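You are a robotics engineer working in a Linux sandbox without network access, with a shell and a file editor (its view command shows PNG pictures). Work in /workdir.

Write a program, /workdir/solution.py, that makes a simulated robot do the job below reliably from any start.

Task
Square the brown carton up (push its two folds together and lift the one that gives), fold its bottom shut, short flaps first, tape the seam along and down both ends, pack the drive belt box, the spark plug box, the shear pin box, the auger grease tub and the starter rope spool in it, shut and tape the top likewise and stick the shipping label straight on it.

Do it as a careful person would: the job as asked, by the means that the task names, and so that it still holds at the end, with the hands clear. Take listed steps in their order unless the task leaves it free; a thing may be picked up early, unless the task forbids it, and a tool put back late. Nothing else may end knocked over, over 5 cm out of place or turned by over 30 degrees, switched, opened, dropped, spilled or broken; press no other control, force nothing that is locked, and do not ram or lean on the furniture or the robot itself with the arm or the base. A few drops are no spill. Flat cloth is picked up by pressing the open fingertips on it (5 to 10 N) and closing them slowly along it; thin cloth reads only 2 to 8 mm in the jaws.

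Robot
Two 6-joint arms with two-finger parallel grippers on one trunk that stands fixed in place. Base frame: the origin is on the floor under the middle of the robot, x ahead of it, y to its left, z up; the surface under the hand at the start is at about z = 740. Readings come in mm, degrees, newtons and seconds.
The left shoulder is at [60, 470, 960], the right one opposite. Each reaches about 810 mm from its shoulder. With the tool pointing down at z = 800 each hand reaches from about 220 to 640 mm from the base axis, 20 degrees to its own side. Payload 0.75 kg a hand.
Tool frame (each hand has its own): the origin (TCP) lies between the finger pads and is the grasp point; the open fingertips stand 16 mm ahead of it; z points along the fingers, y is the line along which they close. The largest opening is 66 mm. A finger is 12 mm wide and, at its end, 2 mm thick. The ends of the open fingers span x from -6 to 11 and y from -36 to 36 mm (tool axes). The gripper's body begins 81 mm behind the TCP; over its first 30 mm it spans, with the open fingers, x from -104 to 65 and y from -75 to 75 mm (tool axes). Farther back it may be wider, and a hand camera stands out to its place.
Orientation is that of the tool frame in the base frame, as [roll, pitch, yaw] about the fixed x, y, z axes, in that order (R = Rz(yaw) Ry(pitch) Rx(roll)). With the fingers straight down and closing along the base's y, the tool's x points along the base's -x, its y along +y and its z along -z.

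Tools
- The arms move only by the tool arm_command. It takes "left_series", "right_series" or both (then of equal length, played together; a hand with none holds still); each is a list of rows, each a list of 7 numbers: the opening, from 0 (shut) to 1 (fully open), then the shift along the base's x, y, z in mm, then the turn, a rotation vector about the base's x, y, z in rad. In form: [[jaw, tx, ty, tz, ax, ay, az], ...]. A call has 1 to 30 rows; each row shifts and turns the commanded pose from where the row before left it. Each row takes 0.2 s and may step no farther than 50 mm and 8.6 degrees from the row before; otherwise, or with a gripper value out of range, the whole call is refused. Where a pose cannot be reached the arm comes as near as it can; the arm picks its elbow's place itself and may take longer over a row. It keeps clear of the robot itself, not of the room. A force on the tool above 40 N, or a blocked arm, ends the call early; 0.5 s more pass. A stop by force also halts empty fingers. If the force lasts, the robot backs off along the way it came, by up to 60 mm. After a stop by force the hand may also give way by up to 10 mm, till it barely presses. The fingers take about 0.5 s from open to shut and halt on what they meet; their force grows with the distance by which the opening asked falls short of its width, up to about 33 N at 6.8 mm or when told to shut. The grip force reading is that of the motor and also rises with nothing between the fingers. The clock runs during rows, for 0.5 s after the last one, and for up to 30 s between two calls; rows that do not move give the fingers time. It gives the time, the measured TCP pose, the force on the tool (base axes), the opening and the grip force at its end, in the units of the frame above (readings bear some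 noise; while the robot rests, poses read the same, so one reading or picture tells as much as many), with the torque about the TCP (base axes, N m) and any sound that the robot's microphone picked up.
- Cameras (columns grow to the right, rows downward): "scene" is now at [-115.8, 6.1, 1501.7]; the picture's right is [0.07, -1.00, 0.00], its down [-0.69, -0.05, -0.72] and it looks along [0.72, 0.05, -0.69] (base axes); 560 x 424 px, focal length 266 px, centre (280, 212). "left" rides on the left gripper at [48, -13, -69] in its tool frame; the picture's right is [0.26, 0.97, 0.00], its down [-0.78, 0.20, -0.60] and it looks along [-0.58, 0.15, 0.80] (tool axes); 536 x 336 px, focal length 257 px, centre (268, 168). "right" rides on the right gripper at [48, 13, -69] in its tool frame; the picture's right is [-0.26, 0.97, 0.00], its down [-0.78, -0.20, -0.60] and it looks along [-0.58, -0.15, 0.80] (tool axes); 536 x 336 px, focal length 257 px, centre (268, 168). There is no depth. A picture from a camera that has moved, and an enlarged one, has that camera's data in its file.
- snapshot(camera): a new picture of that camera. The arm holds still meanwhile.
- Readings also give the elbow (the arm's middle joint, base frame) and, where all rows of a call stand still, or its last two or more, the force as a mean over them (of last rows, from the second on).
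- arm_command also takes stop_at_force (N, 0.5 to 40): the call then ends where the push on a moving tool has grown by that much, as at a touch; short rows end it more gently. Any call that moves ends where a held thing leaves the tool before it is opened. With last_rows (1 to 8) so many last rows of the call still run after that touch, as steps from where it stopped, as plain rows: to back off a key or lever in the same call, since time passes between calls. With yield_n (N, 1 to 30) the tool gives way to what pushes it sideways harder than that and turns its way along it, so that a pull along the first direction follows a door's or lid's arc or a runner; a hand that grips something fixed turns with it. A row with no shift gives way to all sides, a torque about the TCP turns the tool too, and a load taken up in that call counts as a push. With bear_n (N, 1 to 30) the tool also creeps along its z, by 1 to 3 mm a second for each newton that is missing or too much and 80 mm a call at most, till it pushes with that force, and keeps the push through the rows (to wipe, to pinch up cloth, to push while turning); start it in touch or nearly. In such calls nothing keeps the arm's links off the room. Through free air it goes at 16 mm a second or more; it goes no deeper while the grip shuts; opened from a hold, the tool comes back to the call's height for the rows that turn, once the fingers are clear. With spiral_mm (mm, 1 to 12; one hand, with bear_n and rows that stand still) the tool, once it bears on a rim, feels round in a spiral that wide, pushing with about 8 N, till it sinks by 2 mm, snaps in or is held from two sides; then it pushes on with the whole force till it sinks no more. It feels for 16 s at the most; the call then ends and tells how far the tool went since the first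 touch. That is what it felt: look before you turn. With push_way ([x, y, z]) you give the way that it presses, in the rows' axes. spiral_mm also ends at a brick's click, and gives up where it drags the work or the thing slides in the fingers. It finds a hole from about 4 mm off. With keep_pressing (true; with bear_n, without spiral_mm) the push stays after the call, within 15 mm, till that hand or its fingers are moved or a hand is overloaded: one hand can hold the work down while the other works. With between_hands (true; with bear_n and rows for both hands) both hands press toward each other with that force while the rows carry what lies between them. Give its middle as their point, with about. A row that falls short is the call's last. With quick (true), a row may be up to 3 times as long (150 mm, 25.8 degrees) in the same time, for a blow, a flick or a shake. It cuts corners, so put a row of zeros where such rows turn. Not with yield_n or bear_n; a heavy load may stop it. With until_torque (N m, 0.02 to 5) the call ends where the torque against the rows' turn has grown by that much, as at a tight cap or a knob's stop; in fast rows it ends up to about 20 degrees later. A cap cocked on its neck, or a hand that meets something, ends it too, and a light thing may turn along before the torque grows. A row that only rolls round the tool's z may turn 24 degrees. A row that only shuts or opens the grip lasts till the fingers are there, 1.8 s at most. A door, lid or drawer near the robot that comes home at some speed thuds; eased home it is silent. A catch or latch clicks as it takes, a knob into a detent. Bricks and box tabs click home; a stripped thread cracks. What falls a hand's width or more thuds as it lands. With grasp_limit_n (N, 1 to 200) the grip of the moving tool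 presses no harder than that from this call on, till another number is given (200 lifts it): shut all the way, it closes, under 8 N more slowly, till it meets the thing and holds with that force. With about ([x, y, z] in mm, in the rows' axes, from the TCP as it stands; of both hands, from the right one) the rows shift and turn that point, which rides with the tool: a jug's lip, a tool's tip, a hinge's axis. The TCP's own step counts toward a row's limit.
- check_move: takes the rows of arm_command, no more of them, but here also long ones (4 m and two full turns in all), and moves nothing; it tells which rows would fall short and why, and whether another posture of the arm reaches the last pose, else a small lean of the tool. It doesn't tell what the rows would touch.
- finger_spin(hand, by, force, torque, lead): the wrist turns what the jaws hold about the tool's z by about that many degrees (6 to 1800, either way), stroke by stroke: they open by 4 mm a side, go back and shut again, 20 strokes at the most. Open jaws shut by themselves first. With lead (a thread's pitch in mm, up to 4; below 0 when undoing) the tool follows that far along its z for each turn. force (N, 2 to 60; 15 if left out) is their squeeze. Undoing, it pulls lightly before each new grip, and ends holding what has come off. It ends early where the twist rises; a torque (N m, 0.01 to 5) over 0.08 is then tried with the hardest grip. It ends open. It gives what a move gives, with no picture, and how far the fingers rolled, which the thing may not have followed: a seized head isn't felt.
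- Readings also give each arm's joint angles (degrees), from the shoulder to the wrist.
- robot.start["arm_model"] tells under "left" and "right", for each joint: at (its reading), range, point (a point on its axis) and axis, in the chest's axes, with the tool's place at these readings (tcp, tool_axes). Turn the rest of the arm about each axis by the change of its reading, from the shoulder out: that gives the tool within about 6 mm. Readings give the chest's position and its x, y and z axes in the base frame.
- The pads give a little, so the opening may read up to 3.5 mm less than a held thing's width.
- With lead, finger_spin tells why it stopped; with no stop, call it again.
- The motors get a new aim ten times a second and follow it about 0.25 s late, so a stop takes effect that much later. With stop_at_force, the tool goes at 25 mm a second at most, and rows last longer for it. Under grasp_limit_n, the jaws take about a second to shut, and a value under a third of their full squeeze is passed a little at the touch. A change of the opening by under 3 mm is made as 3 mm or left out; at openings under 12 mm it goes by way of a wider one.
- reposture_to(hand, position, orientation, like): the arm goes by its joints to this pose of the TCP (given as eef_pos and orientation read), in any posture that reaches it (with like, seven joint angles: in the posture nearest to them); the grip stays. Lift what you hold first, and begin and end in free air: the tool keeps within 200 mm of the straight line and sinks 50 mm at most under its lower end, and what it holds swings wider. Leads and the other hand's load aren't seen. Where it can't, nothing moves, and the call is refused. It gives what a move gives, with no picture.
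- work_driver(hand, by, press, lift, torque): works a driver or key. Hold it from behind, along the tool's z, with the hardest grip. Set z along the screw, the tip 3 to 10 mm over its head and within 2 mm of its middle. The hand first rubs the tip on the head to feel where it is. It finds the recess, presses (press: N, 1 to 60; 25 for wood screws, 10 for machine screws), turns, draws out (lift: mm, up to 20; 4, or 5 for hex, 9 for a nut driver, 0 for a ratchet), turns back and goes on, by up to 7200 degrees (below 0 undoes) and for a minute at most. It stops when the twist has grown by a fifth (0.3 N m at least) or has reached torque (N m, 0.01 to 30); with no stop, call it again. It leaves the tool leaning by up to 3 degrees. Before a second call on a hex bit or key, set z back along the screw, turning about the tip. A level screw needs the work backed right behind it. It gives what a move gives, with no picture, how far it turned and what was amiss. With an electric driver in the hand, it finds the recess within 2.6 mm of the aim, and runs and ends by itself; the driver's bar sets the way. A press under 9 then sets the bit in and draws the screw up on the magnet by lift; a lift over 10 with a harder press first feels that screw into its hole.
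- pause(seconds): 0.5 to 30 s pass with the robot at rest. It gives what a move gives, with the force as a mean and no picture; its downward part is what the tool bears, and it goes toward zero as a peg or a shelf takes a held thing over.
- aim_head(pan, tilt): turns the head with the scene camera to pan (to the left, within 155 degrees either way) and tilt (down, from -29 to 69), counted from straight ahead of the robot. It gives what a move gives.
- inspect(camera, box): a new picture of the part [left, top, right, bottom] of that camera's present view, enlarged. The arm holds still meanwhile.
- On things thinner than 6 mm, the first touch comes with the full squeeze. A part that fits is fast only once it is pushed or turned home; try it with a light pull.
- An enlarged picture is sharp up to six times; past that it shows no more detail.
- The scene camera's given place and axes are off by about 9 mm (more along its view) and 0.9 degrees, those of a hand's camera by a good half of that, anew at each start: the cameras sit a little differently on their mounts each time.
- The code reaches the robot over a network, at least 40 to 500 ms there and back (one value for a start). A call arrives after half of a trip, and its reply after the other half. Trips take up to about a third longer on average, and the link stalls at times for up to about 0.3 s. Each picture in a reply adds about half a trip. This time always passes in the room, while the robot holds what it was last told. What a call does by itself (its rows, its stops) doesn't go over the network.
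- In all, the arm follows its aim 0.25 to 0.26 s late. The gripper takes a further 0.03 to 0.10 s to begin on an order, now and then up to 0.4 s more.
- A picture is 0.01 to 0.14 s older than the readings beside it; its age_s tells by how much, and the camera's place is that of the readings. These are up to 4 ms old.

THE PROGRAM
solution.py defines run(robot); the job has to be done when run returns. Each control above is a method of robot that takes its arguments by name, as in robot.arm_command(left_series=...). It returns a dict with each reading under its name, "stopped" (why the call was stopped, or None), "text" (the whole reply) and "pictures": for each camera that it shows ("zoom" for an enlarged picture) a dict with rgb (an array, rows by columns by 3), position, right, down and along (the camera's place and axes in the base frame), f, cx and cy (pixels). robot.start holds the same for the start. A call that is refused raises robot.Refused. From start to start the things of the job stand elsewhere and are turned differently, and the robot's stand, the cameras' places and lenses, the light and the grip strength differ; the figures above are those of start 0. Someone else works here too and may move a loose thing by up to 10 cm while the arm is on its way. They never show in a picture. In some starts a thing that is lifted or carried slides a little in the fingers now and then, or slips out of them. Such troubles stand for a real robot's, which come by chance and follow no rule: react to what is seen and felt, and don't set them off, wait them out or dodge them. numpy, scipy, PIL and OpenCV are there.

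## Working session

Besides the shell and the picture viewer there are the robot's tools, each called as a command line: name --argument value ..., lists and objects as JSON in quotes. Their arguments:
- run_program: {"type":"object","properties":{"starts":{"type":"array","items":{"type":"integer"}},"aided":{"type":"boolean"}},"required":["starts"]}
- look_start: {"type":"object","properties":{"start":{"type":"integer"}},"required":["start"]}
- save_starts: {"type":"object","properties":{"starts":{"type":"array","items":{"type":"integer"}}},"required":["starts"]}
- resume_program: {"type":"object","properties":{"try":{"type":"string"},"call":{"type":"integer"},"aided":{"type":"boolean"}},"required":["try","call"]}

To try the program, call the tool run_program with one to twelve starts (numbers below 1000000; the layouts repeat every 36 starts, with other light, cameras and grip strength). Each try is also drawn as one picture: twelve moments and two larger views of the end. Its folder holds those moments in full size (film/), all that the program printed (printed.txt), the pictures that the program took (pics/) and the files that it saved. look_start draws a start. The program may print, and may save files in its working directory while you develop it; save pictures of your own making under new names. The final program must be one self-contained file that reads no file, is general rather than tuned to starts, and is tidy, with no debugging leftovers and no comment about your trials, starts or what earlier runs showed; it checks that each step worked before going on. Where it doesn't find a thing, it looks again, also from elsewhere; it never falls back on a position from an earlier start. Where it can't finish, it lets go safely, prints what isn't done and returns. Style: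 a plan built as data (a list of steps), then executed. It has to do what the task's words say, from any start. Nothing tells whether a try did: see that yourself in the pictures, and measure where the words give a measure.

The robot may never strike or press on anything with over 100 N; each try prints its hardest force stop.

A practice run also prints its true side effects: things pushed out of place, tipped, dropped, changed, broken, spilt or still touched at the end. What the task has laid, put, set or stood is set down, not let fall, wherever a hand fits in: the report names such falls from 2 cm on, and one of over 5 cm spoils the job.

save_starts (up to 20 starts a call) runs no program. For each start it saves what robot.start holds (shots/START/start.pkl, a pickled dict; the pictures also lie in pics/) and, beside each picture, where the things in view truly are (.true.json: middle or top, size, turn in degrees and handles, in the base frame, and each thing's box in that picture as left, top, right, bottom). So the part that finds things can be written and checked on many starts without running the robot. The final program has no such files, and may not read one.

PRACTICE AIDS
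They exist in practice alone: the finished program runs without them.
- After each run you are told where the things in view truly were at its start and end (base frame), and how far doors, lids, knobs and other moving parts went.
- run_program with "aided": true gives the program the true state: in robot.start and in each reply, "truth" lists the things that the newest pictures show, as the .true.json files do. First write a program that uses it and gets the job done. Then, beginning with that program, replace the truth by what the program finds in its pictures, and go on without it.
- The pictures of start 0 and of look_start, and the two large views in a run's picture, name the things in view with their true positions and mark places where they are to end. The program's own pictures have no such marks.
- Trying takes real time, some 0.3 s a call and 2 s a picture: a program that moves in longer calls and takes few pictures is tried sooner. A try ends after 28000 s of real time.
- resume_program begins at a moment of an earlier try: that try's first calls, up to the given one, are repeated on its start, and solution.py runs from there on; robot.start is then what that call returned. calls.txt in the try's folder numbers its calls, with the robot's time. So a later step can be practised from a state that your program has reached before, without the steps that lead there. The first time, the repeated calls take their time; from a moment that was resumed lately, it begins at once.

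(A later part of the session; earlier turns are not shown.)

```bash
cd /workdir && wc -l s2/*.py && cat mk.sh && cat s2/a_kin.py s2/b_rig.py
```

```text
  279 s2/a_kin.py
  268 s2/b_rig.py
  289 s2/c_sight.py
  156 s2/d_things.py
   71 s2/e_eyes.py
   11 s2/f_find.py
  640 s2/g_job.py
   71 s2/h_plan.py
  203 s2/z_dev.py
 1988 total
#!/bin/bash
# [R=run dir prefix] mk.sh "dict(...)" : development build;  mk.sh final
cd /workdir
if [ "$1" = final ]; then cat s2/[a-h]_*.py > solution.py; else
{ cat s2/[a-h]_*.py; echo; echo "OPT = ${1:-dict()}"; cat s2/z_dev.py; [ -n "$X" ] && cat $X
if [ -n "$R" ]; then python3 -c "
import base64,zlib,glob
print('STATES =',repr(base64.b64encode(zlib.compress(open(glob.glob('runs/$R*/states.pkl')[0],'rb').read()))))"; fi; } > ${O:-solution.py}; fi
python3 -c "import ast;ast.parse(open('${O:-solution.py}').read())"
"""Sets up a flat carton, tapes its bottom, packs it, tapes its top and labels it, with two arms."""

import itertools
from collections import namedtuple
from functools import cached_property

import cv2
import numpy as np
from scipy.optimize import least_squares
from scipy.spatial.transform import Rotation

X, Y, Z = np.eye(3)
HANDS = ('left', 'right')
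OTHER = {'left': 'right', 'right': 'left'}
TABLE = 740.0
TIP = 16.0
OPENING = 66.0


class Stuck(Exception):
    """A step cannot be done or did not work."""


# ---------------------------------------------------------------- geometry

def vec(*v):
    return np.array(v, float)


def length(v):
    return np.linalg.norm(v, axis=-1)


def unit(v):
    return np.asarray(v, float) / length(v)


def cos(degrees):
    return np.cos(np.radians(degrees))


def sin(degrees):
    return np.sin(np.radians(degrees))


def rotvec(R):
    return Rotation.from_matrix(R).as_rotvec()


def from_rotvec(v):
    return Rotation.from_rotvec(v).as_matrix()


def turn(axis, degrees):
    return cv2.Rodrigues(unit(axis) * np.radians(degrees))[0]


def heading(degrees):
    return vec(cos(degrees), sin(degrees), 0)


def azimuth(v):
    return np.degrees(np.arctan2(v[..., 1], v[..., 0]))


def wrap(a, period=360.0):
    return (a + period / 2) % period - period / 2


def axes(z, y):
    """Tool orientation with the fingers along z, closing (as nearly as can be) along y."""
    z = unit(z)
    y = unit(y - z * (y @ z))
    return np.column_stack([np.cross(y, z), y, z])


def leaning(way, degrees):
    """The direction that points down and, by so many degrees, along a level way."""
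    return way * sin(degrees) - Z * cos(degrees)


class Pose:
    """A rigid placement, or a run of them: position p (mm) and orientation R."""

    def __init__(self, p, R=np.eye(3)):
        self.p, self.R = np.array(p, float), np.array(R, float)

    def __matmul__(self, other):
        if isinstance(other, Pose):
            return Pose(self @ other.p, self.R @ other.R)
        return self.p + np.asarray(other, float) @ self.R.T

    def __getitem__(self, i):
        return Pose(self.p[i], self.R[i])

    @property
    def yaw(self):
        return azimuth(self.R[:, 0])

    def inv(self):
        return Pose(-self.R.T @ self.p, self.R.T)

    def shifted(self, d):
        return Pose(self.p + d, self.R)

    def turned(self, axis, degrees, about=None):
        about = self.p if about is None else about
        Q = turn(axis, degrees)
        return Pose(about + Q @ (self.p - about), Q @ self.R)

    def toward(self, other, t):
        t = np.asarray(t, float)[..., None]
        return Pose(self.p + t * (other.p - self.p), from_rotvec(t * rotvec(other.R @ self.R.T)) @ self.R)

    def gap(self, other):
        """Millimetres and degrees to another pose."""
        cosine = (np.sum(self.R * other.R) - 1) / 2
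        return length(other.p - self.p), np.degrees(np.arccos(np.clip(cosine, -1, 1)))

    def backed(self, distance):
        return self.shifted(-distance * self.R[:, 2])

    def rolled(self, degrees=180):
        return self.turned(self.R[:, 2], degrees)


def level(x, y, z, yaw):
    return Pose([x, y, z], turn(Z, yaw))


def tip_pose(point, R):
    """Tool pose that puts the middle of the fingertips at a point."""
    return Pose(point, R).backed(TIP)


def subdivide(paths, step, turn_step):
    """Runs of poses, a small step apart, that take the hands through their waypoints together."""
    runs = {h: [p[0].toward(p[0], [0])] for h, p in paths.items()}
    for i in range(1, max(map(len, paths.values()))):
        legs = {h: (p[min(i, len(p)) - 1], p[min(i, len(p) - 1)]) for h, p in paths.items()}
        n = max(1, int(np.ceil(max(max(vec(*a.gap(b)) / [step, turn_step]) for a, b in legs.values()) - 1e-3)))
        for h, (a, b) in legs.items():
            runs[h].append(a.toward(b, np.arange(1, n + 1) / n))
    return {h: Pose(np.concatenate([r.p for r in run]), np.concatenate([r.R for r in run])) for h, run in runs.items()}


# ---------------------------------------------------------------- arm kinematics

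SHOULDER = {'left': vec(60, 470, 960), 'right': vec(60, -470, 960)}
MIRROR = {'left': vec(-1, 1, 1, -1, 1, -1), 'right': np.ones(6)}
UPPER, UPPER_LEAN, FORE, HAND = 305.85, 11.227, 300.0, 199.7
JOINT_LOW = vec(-175, -104, UPPER_LEAN + 6, -175, -105, -175)
JOINT_HIGH = vec(175, 70, 178, 175, 126, 175)
WRIST_TO_TOOL = np.array([[0, 0, 1.0], [0, 1, 0], [-1, 0, 0]])


def about_axis(i, degrees):
    j, k = (i + 1) % 3, (i + 2) % 3
    R = np.zeros(np.shape(degrees) + (3, 3))
    R[..., i, i] = 1
    R[..., j, j] = R[..., k, k] = cos(degrees)
    R[..., k, j], R[..., j, k] = sin(degrees), -sin(degrees)
    return R


def limbs(hand, joints):
    """Tool pose, elbow and wrist for six joint angles, or for a run of them."""
    q = (joints * MIRROR[hand]).T
    waist = about_axis(2, q[0])
    elbow = SHOULDER[hand] + (waist @ about_axis(1, q[1] + UPPER_LEAN))[..., 2] * UPPER
    fore = waist @ about_axis(1, q[1] + q[2] - 90)
    wrist = elbow + fore[..., 0] * FORE
    R = fore @ about_axis(0, q[3]) @ about_axis(1, q[4]) @ about_axis(0, q[5]) @ WRIST_TO_TOOL
    return Pose(wrist + HAND * R[..., 2], R), elbow, wrist


def forward(hand, joints):
    return limbs(hand, joints)[0]


def inverse(hand, pose, bend):
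    """Elbow-up joint angles with the wrist bent one way (1) or the other (-1); the arm stretches where it is too short."""
    w = pose.p - HAND * pose.R[..., 2] - SHOULDER[hand]
    d = length(w)

    def corner(a, b, opposite):
        return np.degrees(np.arccos(np.clip((a * a + b * b - opposite * opposite) / (2 * a * b), -1, 1)))

    q0 = azimuth(w)
    q1 = np.degrees(np.arccos(w[..., 2] / d)) - corner(UPPER, d, FORE) - UPPER_LEAN
    q2 = 180 - corner(UPPER, FORE, d) + UPPER_LEAN
    M = about_axis(1, 90 - q1 - q2) @ about_axis(2, -q0) @ pose.R @ WRIST_TO_TOOL.T
    q3 = np.arctan2(bend * M[..., 1, 0], -bend * M[..., 2, 0])
    q4 = bend * np.arccos(np.clip(M[..., 0, 0], -1, 1))
    q5 = np.arctan2(bend * M[..., 0, 1], bend * M[..., 0, 2])
    return np.stack([q0, q1, q2, *np.degrees([q3, q4, q5])], -1) * MIRROR[hand]


def follow(hand, run, bend):
    """Joint angles along a run of poses, without jumps of a whole turn."""
    return np.degrees(np.unwrap(np.radians(inverse(hand, run, bend)), axis=0))


def slack(q):
    """Degrees left to the nearest joint limit or to the outstretched elbow."""
    return min((q - JOINT_LOW).min(), (JOINT_HIGH - q).min())


def radial(hand, point):
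    """The level direction from a shoulder to a point."""
    return heading(azimuth(point - SHOULDER[hand]))


# ---------------------------------------------------------------- keeping clear

def grid(*values):
    return np.array(list(itertools.product(*values)), float)


# The gripper behind the fingers as balls (x, y, z, radius) in the tool's axes.
GRIPPER = np.vstack([grid((-18, 18), (-40, -15, 15, 40), (-91, -101), [10]),
                     grid((-12, 12), (-65, 65), (-91, -101), [10]),
                     grid((-94, -70, -45), (-12, 12), (-93, -105), [10]),
                     [[50, 0, -82, 16], [0, 0, -135, 33], [0, 0, -170, 36], [0, 0, -200, 40]]])
FINGER = grid((4, 18, 32, 46, 60, 75), (-1, 1), (-1, 1))
LINK_BALLS = 8


def placed(run, balls):
    """Balls given in the tool's axes, at each pose of a run."""
    middles = run.p[..., None, :] + balls[:, :3] @ np.swapaxes(run.R, -1, -2)
    return np.concatenate([middles, np.broadcast_to(balls[:, 3:], (*middles.shape[:-1], 1))], -1)


def arm_balls(hand, joints, width):
    """Balls that cover the fingers and the rest of an arm, at each posture of a run."""
    run, elbow, wrist = limbs(hand, np.atleast_2d(joints))
    back, across, side = FINGER.T
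    fingers = np.c_[across * (3 + 0.42 * np.minimum(back, 60)), side * (width / 2 + 0.445 * np.minimum(back, 70) - 1),
                    TIP - back, np.full(len(back), 3)]
    links = np.stack([elbow + t * (wrist - elbow) for t in np.linspace(0, 1, LINK_BALLS)], 1)
    links = np.concatenate([links, np.full((*links.shape[:2], 1), 34)], -1)
    return placed(run, fingers), np.concatenate([placed(run, GRIPPER), links], 1)


CORNERS = grid((-1, 1), (-1, 1), (-1, 1))


class Block:
    """A box-shaped obstacle."""

    def __init__(self, pose, size):
        self.pose, self.half = pose, vec(*size) / 2

    def corners(self):
        return self.pose @ (CORNERS * self.half)

    def distance(self, points):
        d = np.abs((points - self.pose.p) @ self.pose.R) - self.half
        return length(np.maximum(d, 0)) + np.minimum(d.max(-1), 0)


def clearance(balls, blocks):
    """For each posture of a run, the least room between its balls and some blocks."""
    room = np.full(len(balls), 999.0)
    for block in blocks:
        room = np.minimum(room, (block.distance(balls[..., :3]) - balls[..., 3]).min(1))
    return room


def between(balls, others):
    """For each posture of a run, the least room between the balls of two arms."""
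    apart = length(balls[:, :, None, :3] - others[:, None, :, :3])
    return (apart - balls[:, :, None, 3] - others[:, None, :, 3]).min((1, 2))


BENCH = Block(Pose([400, 0, TABLE - 100]), (2000, 3000, 200))
STAND = Block(Pose([-113, 0, 740]), (600, 1600, 204))
SHOULDERS = {hand: Block(Pose(p - 70 * Z), (130, 130, 240)) for hand, p in SHOULDER.items()}


# ---------------------------------------------------------------- moving the arms

# In degrees: what each joint gives for a newton metre on the tool, and how it sags and sticks under the arm's own weight.
COMPLIANCE = vec(0.3, 0.25, 0.22, 0.5, 0.3, 2.0)
SAG = vec(0, 0.11, 0.05, 0.3, 0.25, 0)
FRICTION, FRICTION_GROWTH = vec(0.19, 0.43, 0.22, 0.15, 0.22, 0.17), vec(0, 0.06, 0.05, 0.1, 0, 0)
HOME = vec(5, -15, 110, 0, 80, 0)
NO_FORCE = np.zeros(3)

Way = namedtuple('Way', 'score margin path postures')


def softness(hand, q, force, load):
    """Degrees that each joint is told to go beyond its place: to push with a force, against its sag and against its friction."""
    run, elbow, wrist = limbs(hand, q + 0.01 * np.eye(7, 6))
    work = np.array([run.p @ (force + load * Z), 8 * elbow[:, 2] + 17.5 * wrist[:, 2] + 5.5 * run.p[:, 2], load * run.p[:, 2]])
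    push, own, carried = np.degrees(work[:, :6] - work[:, 6:]) / 10
    return COMPLIANCE * push, SAG * own, FRICTION + FRICTION_GROWTH * np.abs(own + carried)


def joint_track(hand, postures):
    """Postures a row apart that go by the joints through the given ones."""
    track = [postures[0]]
    for a, b in zip(postures, postures[1:]):
        run = forward(hand, np.linspace(a, b, 9))
        shift, spin = np.max([run[i].gap(run[i + 1]) for i in range(8)], axis=0) * 8
        track += list(np.linspace(a, b, 2 + int(max(shift / 40, spin / 7.5, np.abs(b - a).max() / 10)))[1:])
    return np.array(track)


def spare(room):
    """The least room along a track beyond what is wanted, which is little at its ends and 25 mm on the way."""
    ramp = 2.0 * np.arange(len(room)) - 4
    return (room - np.minimum(25, np.minimum(room[0] + ramp, room[-1] + ramp[::-1]))).min()


class Arm:
    """What is known of one arm and its hand."""

    def __init__(self):
        self.offset = np.zeros(6)  # true joint angles less the readings
        self.mount = np.zeros(6)  # true place of the hand camera against the given one
        self.aim = None  # the posture that it was last sent to, while it presses on something
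        self.lag, self.strain = np.zeros(6), np.zeros(6)
        self.opening = OPENING
        self.load = 0.0
        self.held = np.zeros((0, 4))  # balls around what it holds, in the tool's axes


class Rig:
    """The two arms. Goals are true poses; joint offsets, friction and softness are made up for in the rows."""

    def __init__(self, robot):
        self.robot = robot
        self.reply = dict(robot.start)
        self.arms = {h: Arm() for h in HANDS}
        self.sounds = ''

    def call(self, name, **arguments):
        try:
            reply = getattr(self.robot, name)(**arguments)
        except self.robot.Refused as refusal:
            raise Stuck(f'{name} was refused: {refusal}') from None
        self.reply.update(reply)
        self.sounds += str(reply.get('heard') or '')
        return reply

    def read_joints(self, hand):
        """The motors' angles, refined by the finer reading of the tool's pose."""
        q = np.delete(self.reply[hand + '_joint angles'], 2)
        R = Rotation.from_euler('xyz', self.reply[hand + '_orientation'], degrees=True).as_matrix()
        finer = wrap(inverse(hand, Pose(self.reply[hand + '_eef_pos'], R), np.sign(q[4]) or 1) - q)
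        return q + finer if np.abs(finer).max() < 1 else q

    def joints(self, hand):
        return self.read_joints(hand) + self.arms[hand].offset

    def pose(self, hand):
        return forward(hand, self.joints(hand))

    def tip(self, hand):
        return self.pose(hand) @ (TIP * Z)

    def width(self, hand):
        return self.reply[hand + '_width']

    def aim(self, hand):
        return self.joints(hand) if self.arms[hand].aim is None else self.arms[hand].aim

    def goal(self, hand):
        """Where the hand is, or is meant to be while it presses."""
        return forward(hand, self.aim(hand))

    def commands(self, hand, track, push):
        """Poses to command along a track of true postures, building up a push (N) over the first rows."""
        arm = self.arms[hand]
        out = []
        for i, q in enumerate(track):
            give, sag, friction = softness(hand, q, push, arm.load)
            if i:
                change = (give - arm.strain) / max(1, min(4, len(track)) - i)
                arm.strain = arm.strain + change
                arm.lag = np.clip(arm.lag + 12 * (q - track[i - 1] + change), -friction, friction)
            out.append(q + sag + arm.strain + arm.lag)
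        run = forward(hand, np.array(out) - arm.offset)
        return [run[i] for i in range(len(out))]

    def drive(self, tracks, push):
        """Plays tracks of postures together; a stop or a row that falls short raises Stuck."""
        runs = subdivide({h: self.commands(h, t, push.get(h, NO_FORCE)) for h, t in tracks.items()}, 49, 8.5)
        rows = {h + '_series': np.c_[np.full(len(run.p) - 1, self.arms[h].opening / OPENING), np.diff(run.p, axis=0),
                                     rotvec(run.R[1:] @ run.R[:-1].transpose(0, 2, 1))].tolist() for h, run in runs.items()}
        for h, track in tracks.items():
            self.arms[h].aim = track[-1] if h in push else None
        for i in range(0, len(next(iter(rows.values()))), 30):
            reply = self.call('arm_command', **{name: series[i:i + 30] for name, series in rows.items()})
            if reply['stopped'] or 'out of reach' in reply['text']:
                for h in tracks:
                    self.arms[h].aim, self.arms[h].lag, self.arms[h].strain = None, np.zeros(6), np.zeros(6)
                raise Stuck(f'a move ended early: {reply["stopped"] or "out of reach"}')

    def move(self, paths, step=25.0, push=None, jaws=None, rest=0):
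        """Moves hands along straight lines through waypoints; push gives the force of each hand that is in touch."""
        paths, push, jaws = {h: p if isinstance(p, list) else [p] for h, p in paths.items()}, push or {}, jaws or {}
        for h in (*push, *jaws):
            paths.setdefault(h, [self.goal(h)])
        tracks = {}
        for h, run in subdivide({h: [self.goal(h)] + p for h, p in paths.items()}, step, min(6.5, step / 2)).items():
            track = follow(h, run, np.sign(self.aim(h)[4]))
            track += 360 * np.round((self.aim(h) - track[0]) / 360)
            if slack(track) < min(-5, slack(track[0]) - 1):
                raise Stuck(f'the {h} hand cannot reach {np.round(run.p[-1])}')
            tracks[h] = np.vstack([track] + [track[-1]] * rest)
        for h, opening in jaws.items():
            self.arms[h].opening = opening
        self.drive(tracks, push)

    def press(self, push, rest=3):
        self.move({}, push=push, rest=rest)

    def wait(self, seconds):
        self.call('pause', seconds=seconds)

    def grip(self, jaws):
        self.move({}, jaws=jaws, rest=3)

    def settle(self, goals, within=2.0):
        """Corrects free hands until they are within some millimetres of their goals."""
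        for _ in range(3):
            off = {h: g for h, g in goals.items() if max(self.pose(h).gap(g)) > within}
            if off:
                self.move(off)

    def balls(self, hand, track, opening=None):
        """Balls around the fingers with what they hold, and around the rest of the arm."""
        arm = self.arms[hand]
        fingers, body = arm_balls(hand, track, arm.opening if opening is None else opening)
        return np.concatenate([fingers, placed(forward(hand, np.atleast_2d(track)), arm.held)], 1), body

    def room(self, hand, track, blocks):
        """For each posture of a track, the room to the blocks and to the other arm where it is now."""
        balls = np.concatenate(self.balls(hand, track), 1)
        others = np.concatenate(self.balls(OTHER[hand], self.joints(OTHER[hand])), 1)
        return np.min([clearance(balls, blocks), clearance(balls[:, :-LINK_BALLS], [SHOULDERS[hand]]), between(balls, others)], axis=0)

    def apart(self, tracks, openings):
        """For each step of two tracks, the room between the arms."""
        steps = np.arange(max(map(len, tracks.values())))
        return between(*(np.concatenate(self.balls(h, t.take(steps, 0, mode='clip'), openings.get(h)), 1) for h, t in tracks.items()))

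    def route(self, hand, q, blocks):
        """A track through free air to a posture, over whatever is in the way; None if there is none."""
        def raised(posture, degrees):
            return posture - degrees * np.eye(6)[1]

        def drawn_in(posture, lift):
            return np.r_[raised(HOME, lift)[:3], posture[3:]]

        now, best = self.joints(hand), (-np.inf, None)
        lifts = [(8, 0), (0, 8), (8, 8), (18, 0), (0, 18), (18, 18), (30, 30)]
        detours = [[]] + [[raised(now, a), raised(q, b)] for a, b in lifts]
        detours += [[raised(now, a), drawn_in(now, a), drawn_in(q, a), raised(q, a)] for a in (0, 12, 25)]
        for detour in detours:
            track = joint_track(hand, [now, *detour, q])
            room = self.room(hand, track, [BENCH, *blocks])
            if room.min() >= min(5, room[0] - 5, room[-1] - 5) and spare(room) > best[0]:
                best = spare(room), track
            if best[0] >= 0:
                break
        return best[1]

    def travel(self, postures, blocks, openings=None):
        """Takes hands to postures by their joints: together where that is safe, else one after the other."""
        openings = {h: (openings or {}).get(h, self.arms[h].opening) for h in postures}
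        postures = {h: q for h, q in postures.items() if np.abs(self.joints(h) - q).max() > 2.5 or openings[h] != self.arms[h].opening}
        for hand in postures:
            self.arms[hand].opening = openings[hand]
        if len(postures) == 2 and all(self.joints(h)[4] * np.sign(q[4]) > 6 for h, q in postures.items()):
            tracks = {h: self.route(h, q, blocks) for h, q in postures.items()}
            if all(track is not None for track in tracks.values()) and spare(self.apart(tracks, {}) - 15) >= 0:
                return self.drive(tracks, {})
        for hand, q in postures.items():
            track = self.route(hand, q, blocks)
            if track is None:
                raise Stuck(f'the {hand} hand has no free way')
            bend = track[:, 4] * np.sign(q[4])
            if bend[0] < 6:
                before, after = np.sum(bend < -14), min(np.sum(bend < 14), len(track) - 1)
                if before > 1:
                    self.drive({hand: track[:before]}, {})
                self.reposture(hand, track[after])
                track = joint_track(hand, [self.joints(hand), *track[after:]])
            self.drive({hand: track}, {})

    def reposture(self, hand, q):
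        """Swings the wrist through its straight position, which rows cannot do."""
        arm, now = self.arms[hand], self.joints(hand)
        pose = forward(hand, q - arm.offset)
        self.call('reposture_to', hand=hand, position=pose.p.tolist(), like=np.insert(q - arm.offset, 2, 0).tolist(),
                  orientation=Rotation.from_matrix(pose.R).as_euler('xyz', degrees=True).tolist())
        arm.aim, arm.lag, arm.strain = None, FRICTION * np.sign(q - now), np.zeros(6)

    def ways(self, hand, options, blocks, touched, opening, enough, breadth=0):
        """The best ways for a hand to follow one of some paths, given as (cost, waypoints); a low score is good.

        The margin is the least of the joints' slack and the room left. The fingers may meet the bench and the touched blocks.
        """
        found = []
        for cost, path in sorted(options, key=lambda option: option[0]):
            if found and cost - enough > min(way.score for way in found) + breadth:
                break
            corners = Pose([p.p for p in path], [p.R for p in path])
            for bend in (1, -1):
                postures = inverse(hand, corners, bend)
                if slack(postures) < -2:
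                    continue
                track = follow(hand, subdivide({hand: path}, 30, 12)[hand], bend)
                read = track - self.arms[hand].offset
                margin = min(enough, slack(read) - 1, slack(track) + 2, (bend * read[:, 4]).min() - 12)
                if margin > 0:
                    fingers, body = self.balls(hand, track, opening)
                    margin = min(margin, clearance(fingers, blocks).min(), clearance(body, [BENCH, *blocks, *touched]).min(),
                                 clearance(body[:, :-LINK_BALLS], [SHOULDERS[hand]]).min())
                if margin > 0:
                    found.append(Way(cost + 0.005 * np.abs(track[0] - HOME).sum() + (bend < 0) - margin, margin, path, postures))
        return sorted(found, key=lambda way: way.score)

    def choose(self, variants, blocks, touched, openings, enough=12.0):
        """Among variants, each {hand: options}, the best {hand: way} in which the arms keep clear of each other."""
        found = []
        for variant in variants:
            ways = []
            for hand, options in variant.items():
                ways.append(self.ways(hand, options, blocks, touched, openings[hand], enough, 8 * (len(variant) - 1)) if all(ways) else [])
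            found += [(sum(way.score for way in together), dict(zip(variant, together))) for together in itertools.product(*ways)]
        best = np.inf, None
        for score, choice in sorted(found, key=lambda pair: pair[0]):
            if score - enough >= best[0]:
                break
            tracks = {hand: way.postures for hand, way in choice.items()}
            gap = min(enough, self.apart(tracks, openings).min() - 3) if len(tracks) == 2 else enough
            if gap > 0 and score - gap < best[0]:
                best = score - gap, choice
        if best[1] is None:
            raise Stuck('the hands cannot get there')
        return best[1]
```

```bash
cd /workdir && cat s2/c_sight.py s2/d_things.py
```

```text
# ---------------------------------------------------------------- pictures

# Tests on a pixel's tones, which count from those of the bench's wood.
COLOURS = {'green': lambda light, rg, gb: (rg < -0.13) & (gb - rg > 0.15),
           'blue': lambda light, rg, gb: (rg < -0.14) & (gb < -0.38),
           'yellow': lambda light, rg, gb: (rg < 0.19) & (rg > -0.13) & (gb > 0.45),
           'red': lambda light, rg, gb: (rg > 0.35) & (gb < 0.3 * rg - 0.05),
           'orange': lambda light, rg, gb: (rg > 0.16) & (gb > 0.22),
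           'brown': lambda light, rg, gb: (rg - 0.35 * np.minimum(gb, 0.1) > 0.045) & (gb > -0.12),
           'grey': lambda light, rg, gb: (np.abs(rg + 0.1) < 0.13) & (gb < -0.12),
           'dark': lambda light, rg, gb: (rg < 0.1) & (gb < -0.08) & (light < -0.5),
           'pale': lambda light, rg, gb: (np.abs(rg + 0.1) < 0.12) & (gb < -0.12) & (light > -0.45),
           'white': lambda light, rg, gb: (np.abs(rg + 0.1) < 0.12) & (gb < -0.12) & (light > -0.1)}


class View:
    """A picture with the place of its camera (columns of R: right, down, along)."""

    def __init__(self, picture, wood):
        self.rgb, self.wood, self.known = np.asarray(picture['rgb']), wood, {}
        self.f, self.middle = picture['f'], vec(picture['cx'], picture['cy']) - 0.5
        given = np.column_stack([picture['right'], picture['down'], picture['along']])
        self.place = self.given = Pose(picture['position'], Rotation.from_matrix(given).as_matrix())

    def pixels(self, points):
        d = (np.asarray(points, float) - self.place.p) @ self.place.R
        return self.middle + self.f * d[..., :2] / np.maximum(d[..., 2:], 1e-3)

    def rays(self, pixels):
        """Directions, in the camera's axes, through pixels."""
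        flat = (np.asarray(pixels, float) - self.middle) / self.f
        return np.concatenate([flat, np.ones_like(flat[..., :1])], -1)

    def holds(self, pixels, margin=2):
        return np.all((pixels > margin) & (pixels < vec(*self.rgb.shape[1::-1]) - 1 - margin), -1)

    @cached_property
    def tones(self):
        return blur(tones(self.rgb), 0.8) - np.float32(self.wood)

    def shows(self, colour):
        return COLOURS[colour](*np.moveaxis(self.tones, -1, 0))

    def patches(self, colour):
        """The contours of the patches of a colour, with the print on them."""
        mask = grown(grown(self.shows(colour), 1), -1).astype(np.uint8)
        return cv2.findContours(mask, cv2.RETR_EXTERNAL, cv2.CHAIN_APPROX_SIMPLE)[0]

    def evidence(self, colour):
        """How much each pixel speaks for a thing of a colour; where it is dark, an arm may be in front of it."""
        if colour not in self.known:
            evidence = np.where(self.shows('dark'), -0.3, -1).astype(np.float32)
            self.known[colour] = blur(cv2.drawContours(evidence, self.patches(colour), -1, 1, cv2.FILLED), 1.2)
        return self.known[colour]

    def outline(self, points):
        return cv2.convexHull(np.clip(self.pixels(points), -4000, 4000).astype(np.float32))[:, 0]

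    def covered(self, outlines):
        mask = np.zeros(self.rgb.shape[:2], np.uint8)
        for outline in outlines:
            cv2.fillConvexPoly(mask, np.int32(16 * outline), 1, shift=4)
        return mask

    def total(self, evidence, outlines):
        mask = self.covered(outlines)
        return cv2.mean(evidence, mask)[0] * cv2.countNonZero(mask)

    def hidden(self, point, blocks):
        """The pixels at which some blocks are in front of a thing at a point."""
        def parted(block):
            near, far = block.pose.inv() @ [self.place.p, point]
            return np.any((near * np.sign(far) < block.half) & (np.abs(far) > block.half))

        return self.covered([self.outline(block.corners()) for block in blocks if parted(block)])


def on_level(place, rays, z=TABLE):
    """Where rays from a camera meet a level plane."""
    d = rays @ place.R.T
    return place.p + d * ((z - place.p[2]) / np.minimum(d[..., 2:], -1e-3))


def nudged(place, change):
    """A camera's place after a small shift (mm) and turn (degrees) in its own axes."""
    return place @ Pose(change[:3], from_rotvec(np.radians(change[3:])))


def sample(image, pixels):
    pixels = np.asarray(pixels, np.float32)
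    return cv2.remap(image, pixels[..., 0], pixels[..., 1], cv2.INTER_LINEAR, borderMode=cv2.BORDER_REPLICATE)


def blur(image, sigma):
    return cv2.GaussianBlur(image, (0, 0), sigma)


def grown(mask, radius):
    """A mask widened, or with a radius under zero narrowed, by so many pixels."""
    disc = cv2.getStructuringElement(cv2.MORPH_ELLIPSE, (2 * abs(radius) + 1,) * 2)
    return (cv2.dilate if radius > 0 else cv2.erode)(mask.astype(np.uint8), disc) > 0


def tones(rgb):
    """Log brightness, red against green and green against blue."""
    r, g, b = np.moveaxis(np.log(rgb.astype(np.float32) + 8), -1, 0)
    return np.stack([(r + g + b) / 3, r - g, g - b], -1)


def climb(score, x, steps, halvings):
    """Improves some numbers, a step in one of them at a time, with ever finer steps; gives the score and the numbers."""
    x, best = np.array(x, float), score(x)
    for step in 0.5 ** np.arange(halvings + 1)[:, None] * steps:
        for _ in range(4):
            before = best
            for change in (*np.diag(step)[step > 0], *-np.diag(step)[step > 0]):
                while (new := score(x + change)) > best:
                    x, best = x + change, new
            if best == before:
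                break
    return best, x


class Likeness:
    """How well a view shows a thing whose convex parts are given as (points, colour), where it is not hidden."""

    def __init__(self, view, parts, hidden=0):
        self.view, self.parts = view, [(points, view.evidence(colour) * (1 - hidden)) for points, colour in parts]

    def total(self, pose):
        return sum(self.view.total(evidence, [self.view.outline(pose @ points)]) for points, evidence in self.parts)

    def share(self, pose):
        return self.total(pose) / sum(cv2.contourArea(self.view.outline(pose @ points)) + 1 for points, _ in self.parts)

    def fit(self, pose, turns=True):
        """The best level pose near a given one."""
        def moved(x):
            return pose @ level(*x[:2], 0, x[2])

        pose = moved(climb(lambda x: self.total(moved(x)), np.zeros(3), (8, 8, 8 * turns), 4)[1])
        return Sighting(self.share(pose), pose)


Sighting = namedtuple('Sighting', 'share pose')
NOTHING = Sighting(-1, None)


def best_of(sightings):
    return max(sightings, key=lambda sighting: sighting.share, default=NOTHING)


def search(view, parts, z, yaws, blocks):
    """Where on the bench, at a height and not behind some blocks, a view shows a thing best; its first part is the one sought."""
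    (key, colour), found = parts[0], []
    for patch in sorted(view.patches(colour), key=cv2.contourArea)[-25:]:
        pixel = np.mean(cv2.boxPoints(cv2.minAreaRect(patch)), axis=0)
        point = on_level(view.place, view.rays(pixel), z + key[:, 2].mean())
        starts = [level(*point, yaw) @ Pose(-key.mean(0)) for yaw in yaws]
        size = cv2.contourArea(patch) / max(cv2.contourArea(view.outline(start @ key)) + 1 for start in starts)
        line = np.linspace(point, view.place.p, 200)
        if 150 < point[0] < 780 and abs(point[1]) < 660 and 0.15 < size < 1.3 and all(b.distance(line).min() > 4 for b in blocks):
            likeness = Likeness(view, parts, view.hidden(point, blocks))
            found.append(likeness.fit(max(starts, key=likeness.total), len(yaws) > 1))
    return best_of(found)


# ---------------------------------------------------------------- calibration on the grain of the bench

# The bench as seen from above, a millimetre to the pixel: rows run along x, columns along y.
CORNER = vec(140, -760, TABLE)
CHART = CORNER + np.moveaxis(np.indices((660, 1520, 1)), 0, -1)[:, :, 0]
MID_BENCH = (np.abs(CHART[..., 0] - 475) < 215) & (np.abs(CHART[..., 1]) < 600)


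def wood_grain(view, likely):
    """The fine pattern of the bare wood that a view shows, free of light and shade, and where that wood is."""
    pattern, bare = np.zeros(likely.shape, np.float32), np.zeros(likely.shape, bool)
    coarse = CHART[::10, ::10]
    cells = 10 * np.argwhere(view.holds(view.pixels(coarse)) & (length(coarse - view.place.p) < 2 * (view.place.p[2] - TABLE)))
    if len(cells) < 80:
        return pattern, bare
    window = tuple(slice(a, b + 1) for a, b in zip(cells.min(0), cells.max(0)))
    pixels = view.pixels(CHART[window])
    chart = sample(view.rgb, pixels)
    seen = view.holds(pixels) & (length(CHART[window] - view.place.p) < 2 * (view.place.p[2] - TABLE))
    lit = seen & likely[window] & (chart.max(-1) > 90)
    if lit.sum() < 5000:
        return pattern, bare
    tone = blur(tones(chart), 1.5)
    tone -= np.median(tone[lit & (tone[..., 0] > np.percentile(tone[lit, 0], 85) - 0.25)], axis=0)
    wood = seen & (np.abs(tone[..., 0] + 0.05) < 0.33) & (np.abs(tone[..., 1]) < 0.06) & (np.abs(tone[..., 2]) < 0.16)
    wood = grown(grown(grown(wood, 6), -15), 5) & grown(seen, -4)
    light, weight = tones(chart)[..., 0] * wood, wood.astype(np.float32)
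    fine, broad = (blur(light, s) / (blur(weight, s) + 1e-6) for s in (1.3, 6))
    pattern[window], bare[window] = np.tanh((fine - broad) / 0.04) * wood, wood
    return pattern, bare


class Grain:
    """The pattern of the bench top as the scene camera shows it, to which the hand cameras are tied."""

    def __init__(self, views):
        patterns, bare = np.sum([wood_grain(view, MID_BENCH) for view in views], axis=0, dtype=np.float32)
        self.pattern, self.bare, self.place = patterns / np.maximum(bare, 1), bare > 0, views[0].place

    def swung(self, view, own, reach):
        """A camera's place, turned by up to so many degrees so that the grain it shows lies best on the pattern."""
        cells = np.argwhere(np.abs(own) > 0.25)
        cells = tuple(cells[np.random.default_rng(0).permutation(len(cells))[:1000]].T)
        rays = ((CHART[cells] - view.place.p) @ view.place.R).astype(np.float32)
        target, best = blur(self.pattern, 1.5), (0.0, view.place)
        across = np.arange(-reach, reach + 0.1, 0.6)
        for roll in np.arange(-reach, reach + 0.1, 1.2):
            turns = view.place.R @ from_rotvec(np.radians(grid(across, across, [roll])))
            d = rays @ turns.transpose(0, 2, 1).astype(np.float32)
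            hits = d[..., :2] * (np.float32(TABLE - view.place.p[2]) / d[..., 2:]) + (view.place.p - CORNER)[:2].astype(np.float32)
            scores = sample(target, hits[..., ::-1]) @ own[cells]
            if scores.max() > best[0]:
                best = scores.max(), Pose(view.place.p, turns[scores.argmax()])
        return best[1]

    def matches(self, own, own_bare, reach, half=20):
        """Patches found in both patterns: their points in each, and weights that tell how sure each direction is."""
        found, edge = [], half + reach
        filled = cv2.blur((own_bare & self.bare).astype(np.float32), (2 * half + 1, 2 * half + 1))
        for i, j in edge + half * np.argwhere(filled[edge:-edge:half, edge:-edge:half] > 0.7):
            fit = cv2.matchTemplate(self.pattern[i - edge:i + edge + 1, j - edge:j + edge + 1],
                                    own[i - half:i + half + 1, j - half:j + half + 1], cv2.TM_CCOEFF_NORMED)
            a, b = np.unravel_index(fit.argmax(), fit.shape)
            if fit[a, b] < 0.6 or not (0 < a < 2 * reach and 0 < b < 2 * reach):
                continue
            c = fit[a - 1:a + 2, b - 1:b + 2].astype(float)
            twist = (c[0, 2] + c[2, 0] - c[0, 0] - c[2, 2]) / 4
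            bend, ways = np.linalg.eigh([[2 * c[1, 1] - c[0, 1] - c[2, 1], twist], [twist, 2 * c[1, 1] - c[1, 0] - c[1, 2]]])
            slope = vec(c[2, 1] - c[0, 1], c[1, 2] - c[1, 0]) / 2
            peak = vec(a, b) - reach + np.clip(ways @ (ways.T @ slope / np.maximum(bend, 0.01)), -1, 1)
            weight = (ways * np.sqrt(np.maximum(bend - 0.008, 0) / (1.05 - fit[a, b]))).T
            found.append((CHART[i, j], CHART[i, j] + [*peak, 0], weight))
        return [np.array(column) for column in zip(*found)] if len(found) >= 15 else None

    def tie(self, view, reach):
        """Rays of a hand camera and of the scene camera that meet on the bench, with their weights; None if unsure."""
        own, own_bare = wood_grain(view, self.bare)
        if own_bare.sum() < 8000:
            return None
        view.place = self.swung(view, own, reach)
        for search in (9, 4):
            found = self.matches(*wood_grain(view, self.bare), search)
            if found is None:
                return None
            rays, (points, weights) = view.rays(view.pixels(found[0])), found[1:]
            change = least_squares(lambda c: np.r_[misses(nudged(view.place, c), rays, points, weights).ravel(), c / 30],
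                                   np.zeros(6), loss='cauchy', f_scale=0.5).x
            view.place = nudged(view.place, change)
        good = length(misses(view.place, rays, points, weights)) < 1.0
        if good.sum() < max(15, 0.6 * len(good)):
            return None
        return rays[good], (points[good] - self.place.p) @ self.place.R, weights[good]


def misses(place, rays, points, weights):
    return np.einsum('nij,nj->ni', weights, (on_level(place, rays) - points)[:, :2])


# How far the joints, a hand camera's mount (twice) and the scene camera may be from what is given for them.
ARM_DOUBT = vec(1.5, 1.5, 1.5, 3, 3, 3, 4, 4, 6, 0.5, 0.5, 0.5)
DOUBT = np.r_[ARM_DOUBT, ARM_DOUBT, 7, 7, 18, 0.9, 0.9, 0.9]


def calibrate(ties, scene):
    """Joint offsets and camera mounts of both arms, and the scene camera's error, that make the ties agree."""
    def tie_misses(x):
        for hand, joints, mount, rays, scene_rays, weights in ties:
            own = x[12 * HANDS.index(hand):][:12]
            place = nudged(forward(hand, joints + own[:6]) @ mount, own[6:])
            yield misses(place, rays, on_level(nudged(scene, x[24:]), scene_rays), weights).ravel()

    def residuals(x):
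        return np.concatenate([x / DOUBT] + [m * t / np.sqrt(len(m) + 60) for m, t in zip(tie_misses(x), trust)])

    x = np.zeros(30)
    for _ in range(5):
        spread = np.array([np.sqrt(np.mean(m ** 2)) for m in tie_misses(x)])
        trust = 5 / np.median(spread) / (1 + (spread / np.median(spread) / 2) ** 2)
        x = least_squares(residuals, x, x_scale=DOUBT, max_nfev=3).x
    return x


# ---------------------------------------------------------------- the things on the bench

LONG, SHORT, WALL, FLAP, BOARD = 220.0, 150.0, 101.0, 76.0, 3.2
SHORT_SIDES, LONG_SIDES = (0, 2), (1, 3)
HALF = vec(LONG / 2 + BOARD, SHORT / 2 + BOARD)
ON_FLAPS, UPRIGHT = 916.5, 844.0  # height of the rim
FLAT_TOP, FLOOR = 751.0, 749.0


class Carton:
    """Four walls and eight flaps.

    The frame lies in the middle of the rim that is being worked on, with x along the seam and z out of the opening.
    Sides 0 to 3 face +x, +y, -x and -y; shear is the angle between the walls; flaps count inward from in line with them.
    """

    def __init__(self, rim, shear, flaps, far_flaps):
        self.rim, self.shear, self.flaps, self.far_flaps = rim, shear, vec(*flaps), vec(*far_flaps)

    @classmethod
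    def lying(cls, middle, yaw, shear=2.0):
        """The carton on its front wall, with its bottom as the rim."""
        R = np.column_stack([heading(yaw), -Z, heading(yaw + 90)])
        return cls(Pose(vec(*middle[:2], TABLE + BOARD + SHORT / 2 * sin(shear)) + WALL / 2 * R[:, 2], R), shear, [0] * 4, [0] * 4)

    @property
    def middle(self):
        return self.rim @ (-WALL / 2 * Z)

    @property
    def stands(self):
        return self.rim.R[2, 2] > 0.9

    def holds(self, point):
        x, y, z = self.rim.inv() @ point
        return self.stands and abs(x) < HALF[0] and abs(y) < HALF[1] and -WALL < z < -30

    def at(self, rim):
        return Carton(rim, self.shear, self.flaps, self.far_flaps)

    def facing_left(self):
        """The same carton with its frame turned, if need be, so that side 0 is the one for the left hand."""
        if cos(self.rim.yaw - 125) > 0:
            return self
        return Carton(self.rim.rolled(), self.shear, np.roll(self.flaps, 2), np.roll(self.far_flaps, 2))

    def from_other_end(self):
        order = [0, 3, 2, 1]
        return Carton(self.rim @ Pose(-WALL * Z, turn(X, 180)), 180 - self.shear, self.far_flaps[order], self.flaps[order])

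    def wall(self, side):
        """A wall's frame, in the middle of its edge at the rim: x along that edge and y outward."""
        middle = (LONG / 2 * X, SHORT / 2 * heading(self.shear))[side % 2] * (1 if side < 2 else -1)
        R = turn(Z, (self.shear - 180, 0, self.shear, 180)[side])
        return self.rim @ Pose(middle + BOARD / 2 * R[:, 1], R)

    def flap(self, side, angle, far=False):
        """A flap's frame, in the middle of its crease: x along the crease, y out of its outer face, z to its free edge."""
        drop = 4.0 * (side in SHORT_SIDES)
        crease = Pose((drop - WALL) * Z, turn(Y, 180)) if far else Pose(-drop * Z)
        return self.wall(side) @ crease @ Pose(0 * Z, turn(X, angle))

    def panels(self, without=()):
        """Walls, flaps (but for those on some sides of the rim) and far flaps, as blocks."""
        walls, flaps, far_flaps = [], [], []
        for side, width in enumerate((SHORT, LONG) * 2):
            height = WALL - 8.0 * (side in SHORT_SIDES)
            walls.append(Block(self.wall(side) @ Pose(-WALL / 2 * Z), (width + BOARD, BOARD, height)))
            far_flaps.append(Block(self.flap(side, self.far_flaps[side], True) @ Pose(FLAP / 2 * Z), (width - 4, BOARD, FLAP)))
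            if side not in without:
                flaps.append(Block(self.flap(side, self.flaps[side]) @ Pose(FLAP / 2 * Z), (width - 4, BOARD, FLAP)))
        return walls + flaps + far_flaps

    def blocks(self):
        if self.shear < 10:
            return [Block(level(*self.middle, self.rim.yaw), (LONG + SHORT + 4, WALL + 2 * FLAP, 14))]
        return self.panels()


def box(middle, size):
    return middle + CORNERS * size / 2


def drum(diameter, *heights, middle=(0, 0, 0)):
    return np.array([diameter / 2 * heading(a) + z * Z for a in range(0, 360, 15) for z in heights]) + middle


class Good:
    """One of the things to pack: its length, width and height, its slot (x, y) in the carton, and its colour or its parts."""

    def __init__(self, name, size, slot, looks):
        self.name, self.size, self.slot, self.is_round = name, vec(*size), slot, not isinstance(looks, str)
        self.parts = looks if self.is_round else [(box(0, self.size), looks)]
        self.pose, self.packed = None, False

    def outline(self):
        """Points on its edges, in its own frame."""
        if self.is_round:
            return np.array([heading(a) + z * Z for a in range(0, 360, 30) for z in (-1, 1)]) * self.size / 2
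        return grid(np.linspace(-1, 1, 5), (-1, 1), (-1, 1)) * self.size / 2

    def blocks(self):
        if self.pose is None or self.packed:
            return []
        if self.is_round:
            return [Block(self.pose.rolled(a), self.size * [0.92, 0.4, 1]) for a in (0, 45, 90, 135)]
        return [Block(self.pose, self.size)]


GOODS = [('drive belt box', (115, 48, 26), (-40, -33), 'green'),
         ('spark plug box', (86, 26, 24), (-57, 33), 'yellow'),
         ('shear pin box', (64, 42, 28), (60, -33), 'blue'),
         ('auger grease tub', (49, 49, 36), (17, 33), [(drum(49, 18, -14), 'red'), (drum(49, 18, 11), 'red'), (drum(49, 18), 'red')]),
         ('starter rope spool', (48, 48, 30), (73, 33), [(drum(39, 15), 'pale'), (drum(48, 15), 'grey')])]

# The tape gun's frame lies in its roller, with x from the handle to the head and z along the roller's axle.
ROLLER = 12.0
GUN_PARTS = [((-234, 33.5, 0), (120, 22, 32)), ((-105.5, 59.5, 0), (108, 108, 56)), ((-85, 22, 0), (196, 68, 56))]
GUN_BALLS = np.vstack([[[x, 33.5, 0, 18] for x in (-280, -250, -220, -170, -140)],
                       [[*(vec(-105.5, 59.5, z) + 42 * heading(a)), 12] for a in range(0, 360, 40) for z in (-15, 15)],
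                       grid((-70, -35, 0), [0], (-16, 16), [12])])
GUN_GRIP = Pose([-201.6, 33.5, -9.4], axes(leaning(X, 50), -Y))  # the tool in the frame of the gun as it hangs in the jaws


class Gun:
    def __init__(self, pose):
        self.pose = pose  # where it lies, or lay before it was taken
        self.grip = None  # the tool in its frame while it is held

    def blocks(self):
        return [] if self.grip else [Block(self.pose @ Pose(middle), size) for middle, size in GUN_PARTS]


LABEL = vec(114, 76)


class Feeder:
    """The label's feeder; its frame lies in the middle of the waiting label, with x from the label's free end inward."""

    def __init__(self, pose):
        self.pose = pose

    def blocks(self):
        return [Block(self.pose @ Pose([26, 0, -38]), (118, 120, 74))]


class Leaflet:
    """The board with the instructions; its frame lies in the middle of its foot, with x toward its back."""

    def __init__(self, pose):
        self.pose = pose

    def blocks(self):
        return [Block(self.pose @ Pose([96, 0, 132], turn(Y, 36)), (10, 420, 328))]
```

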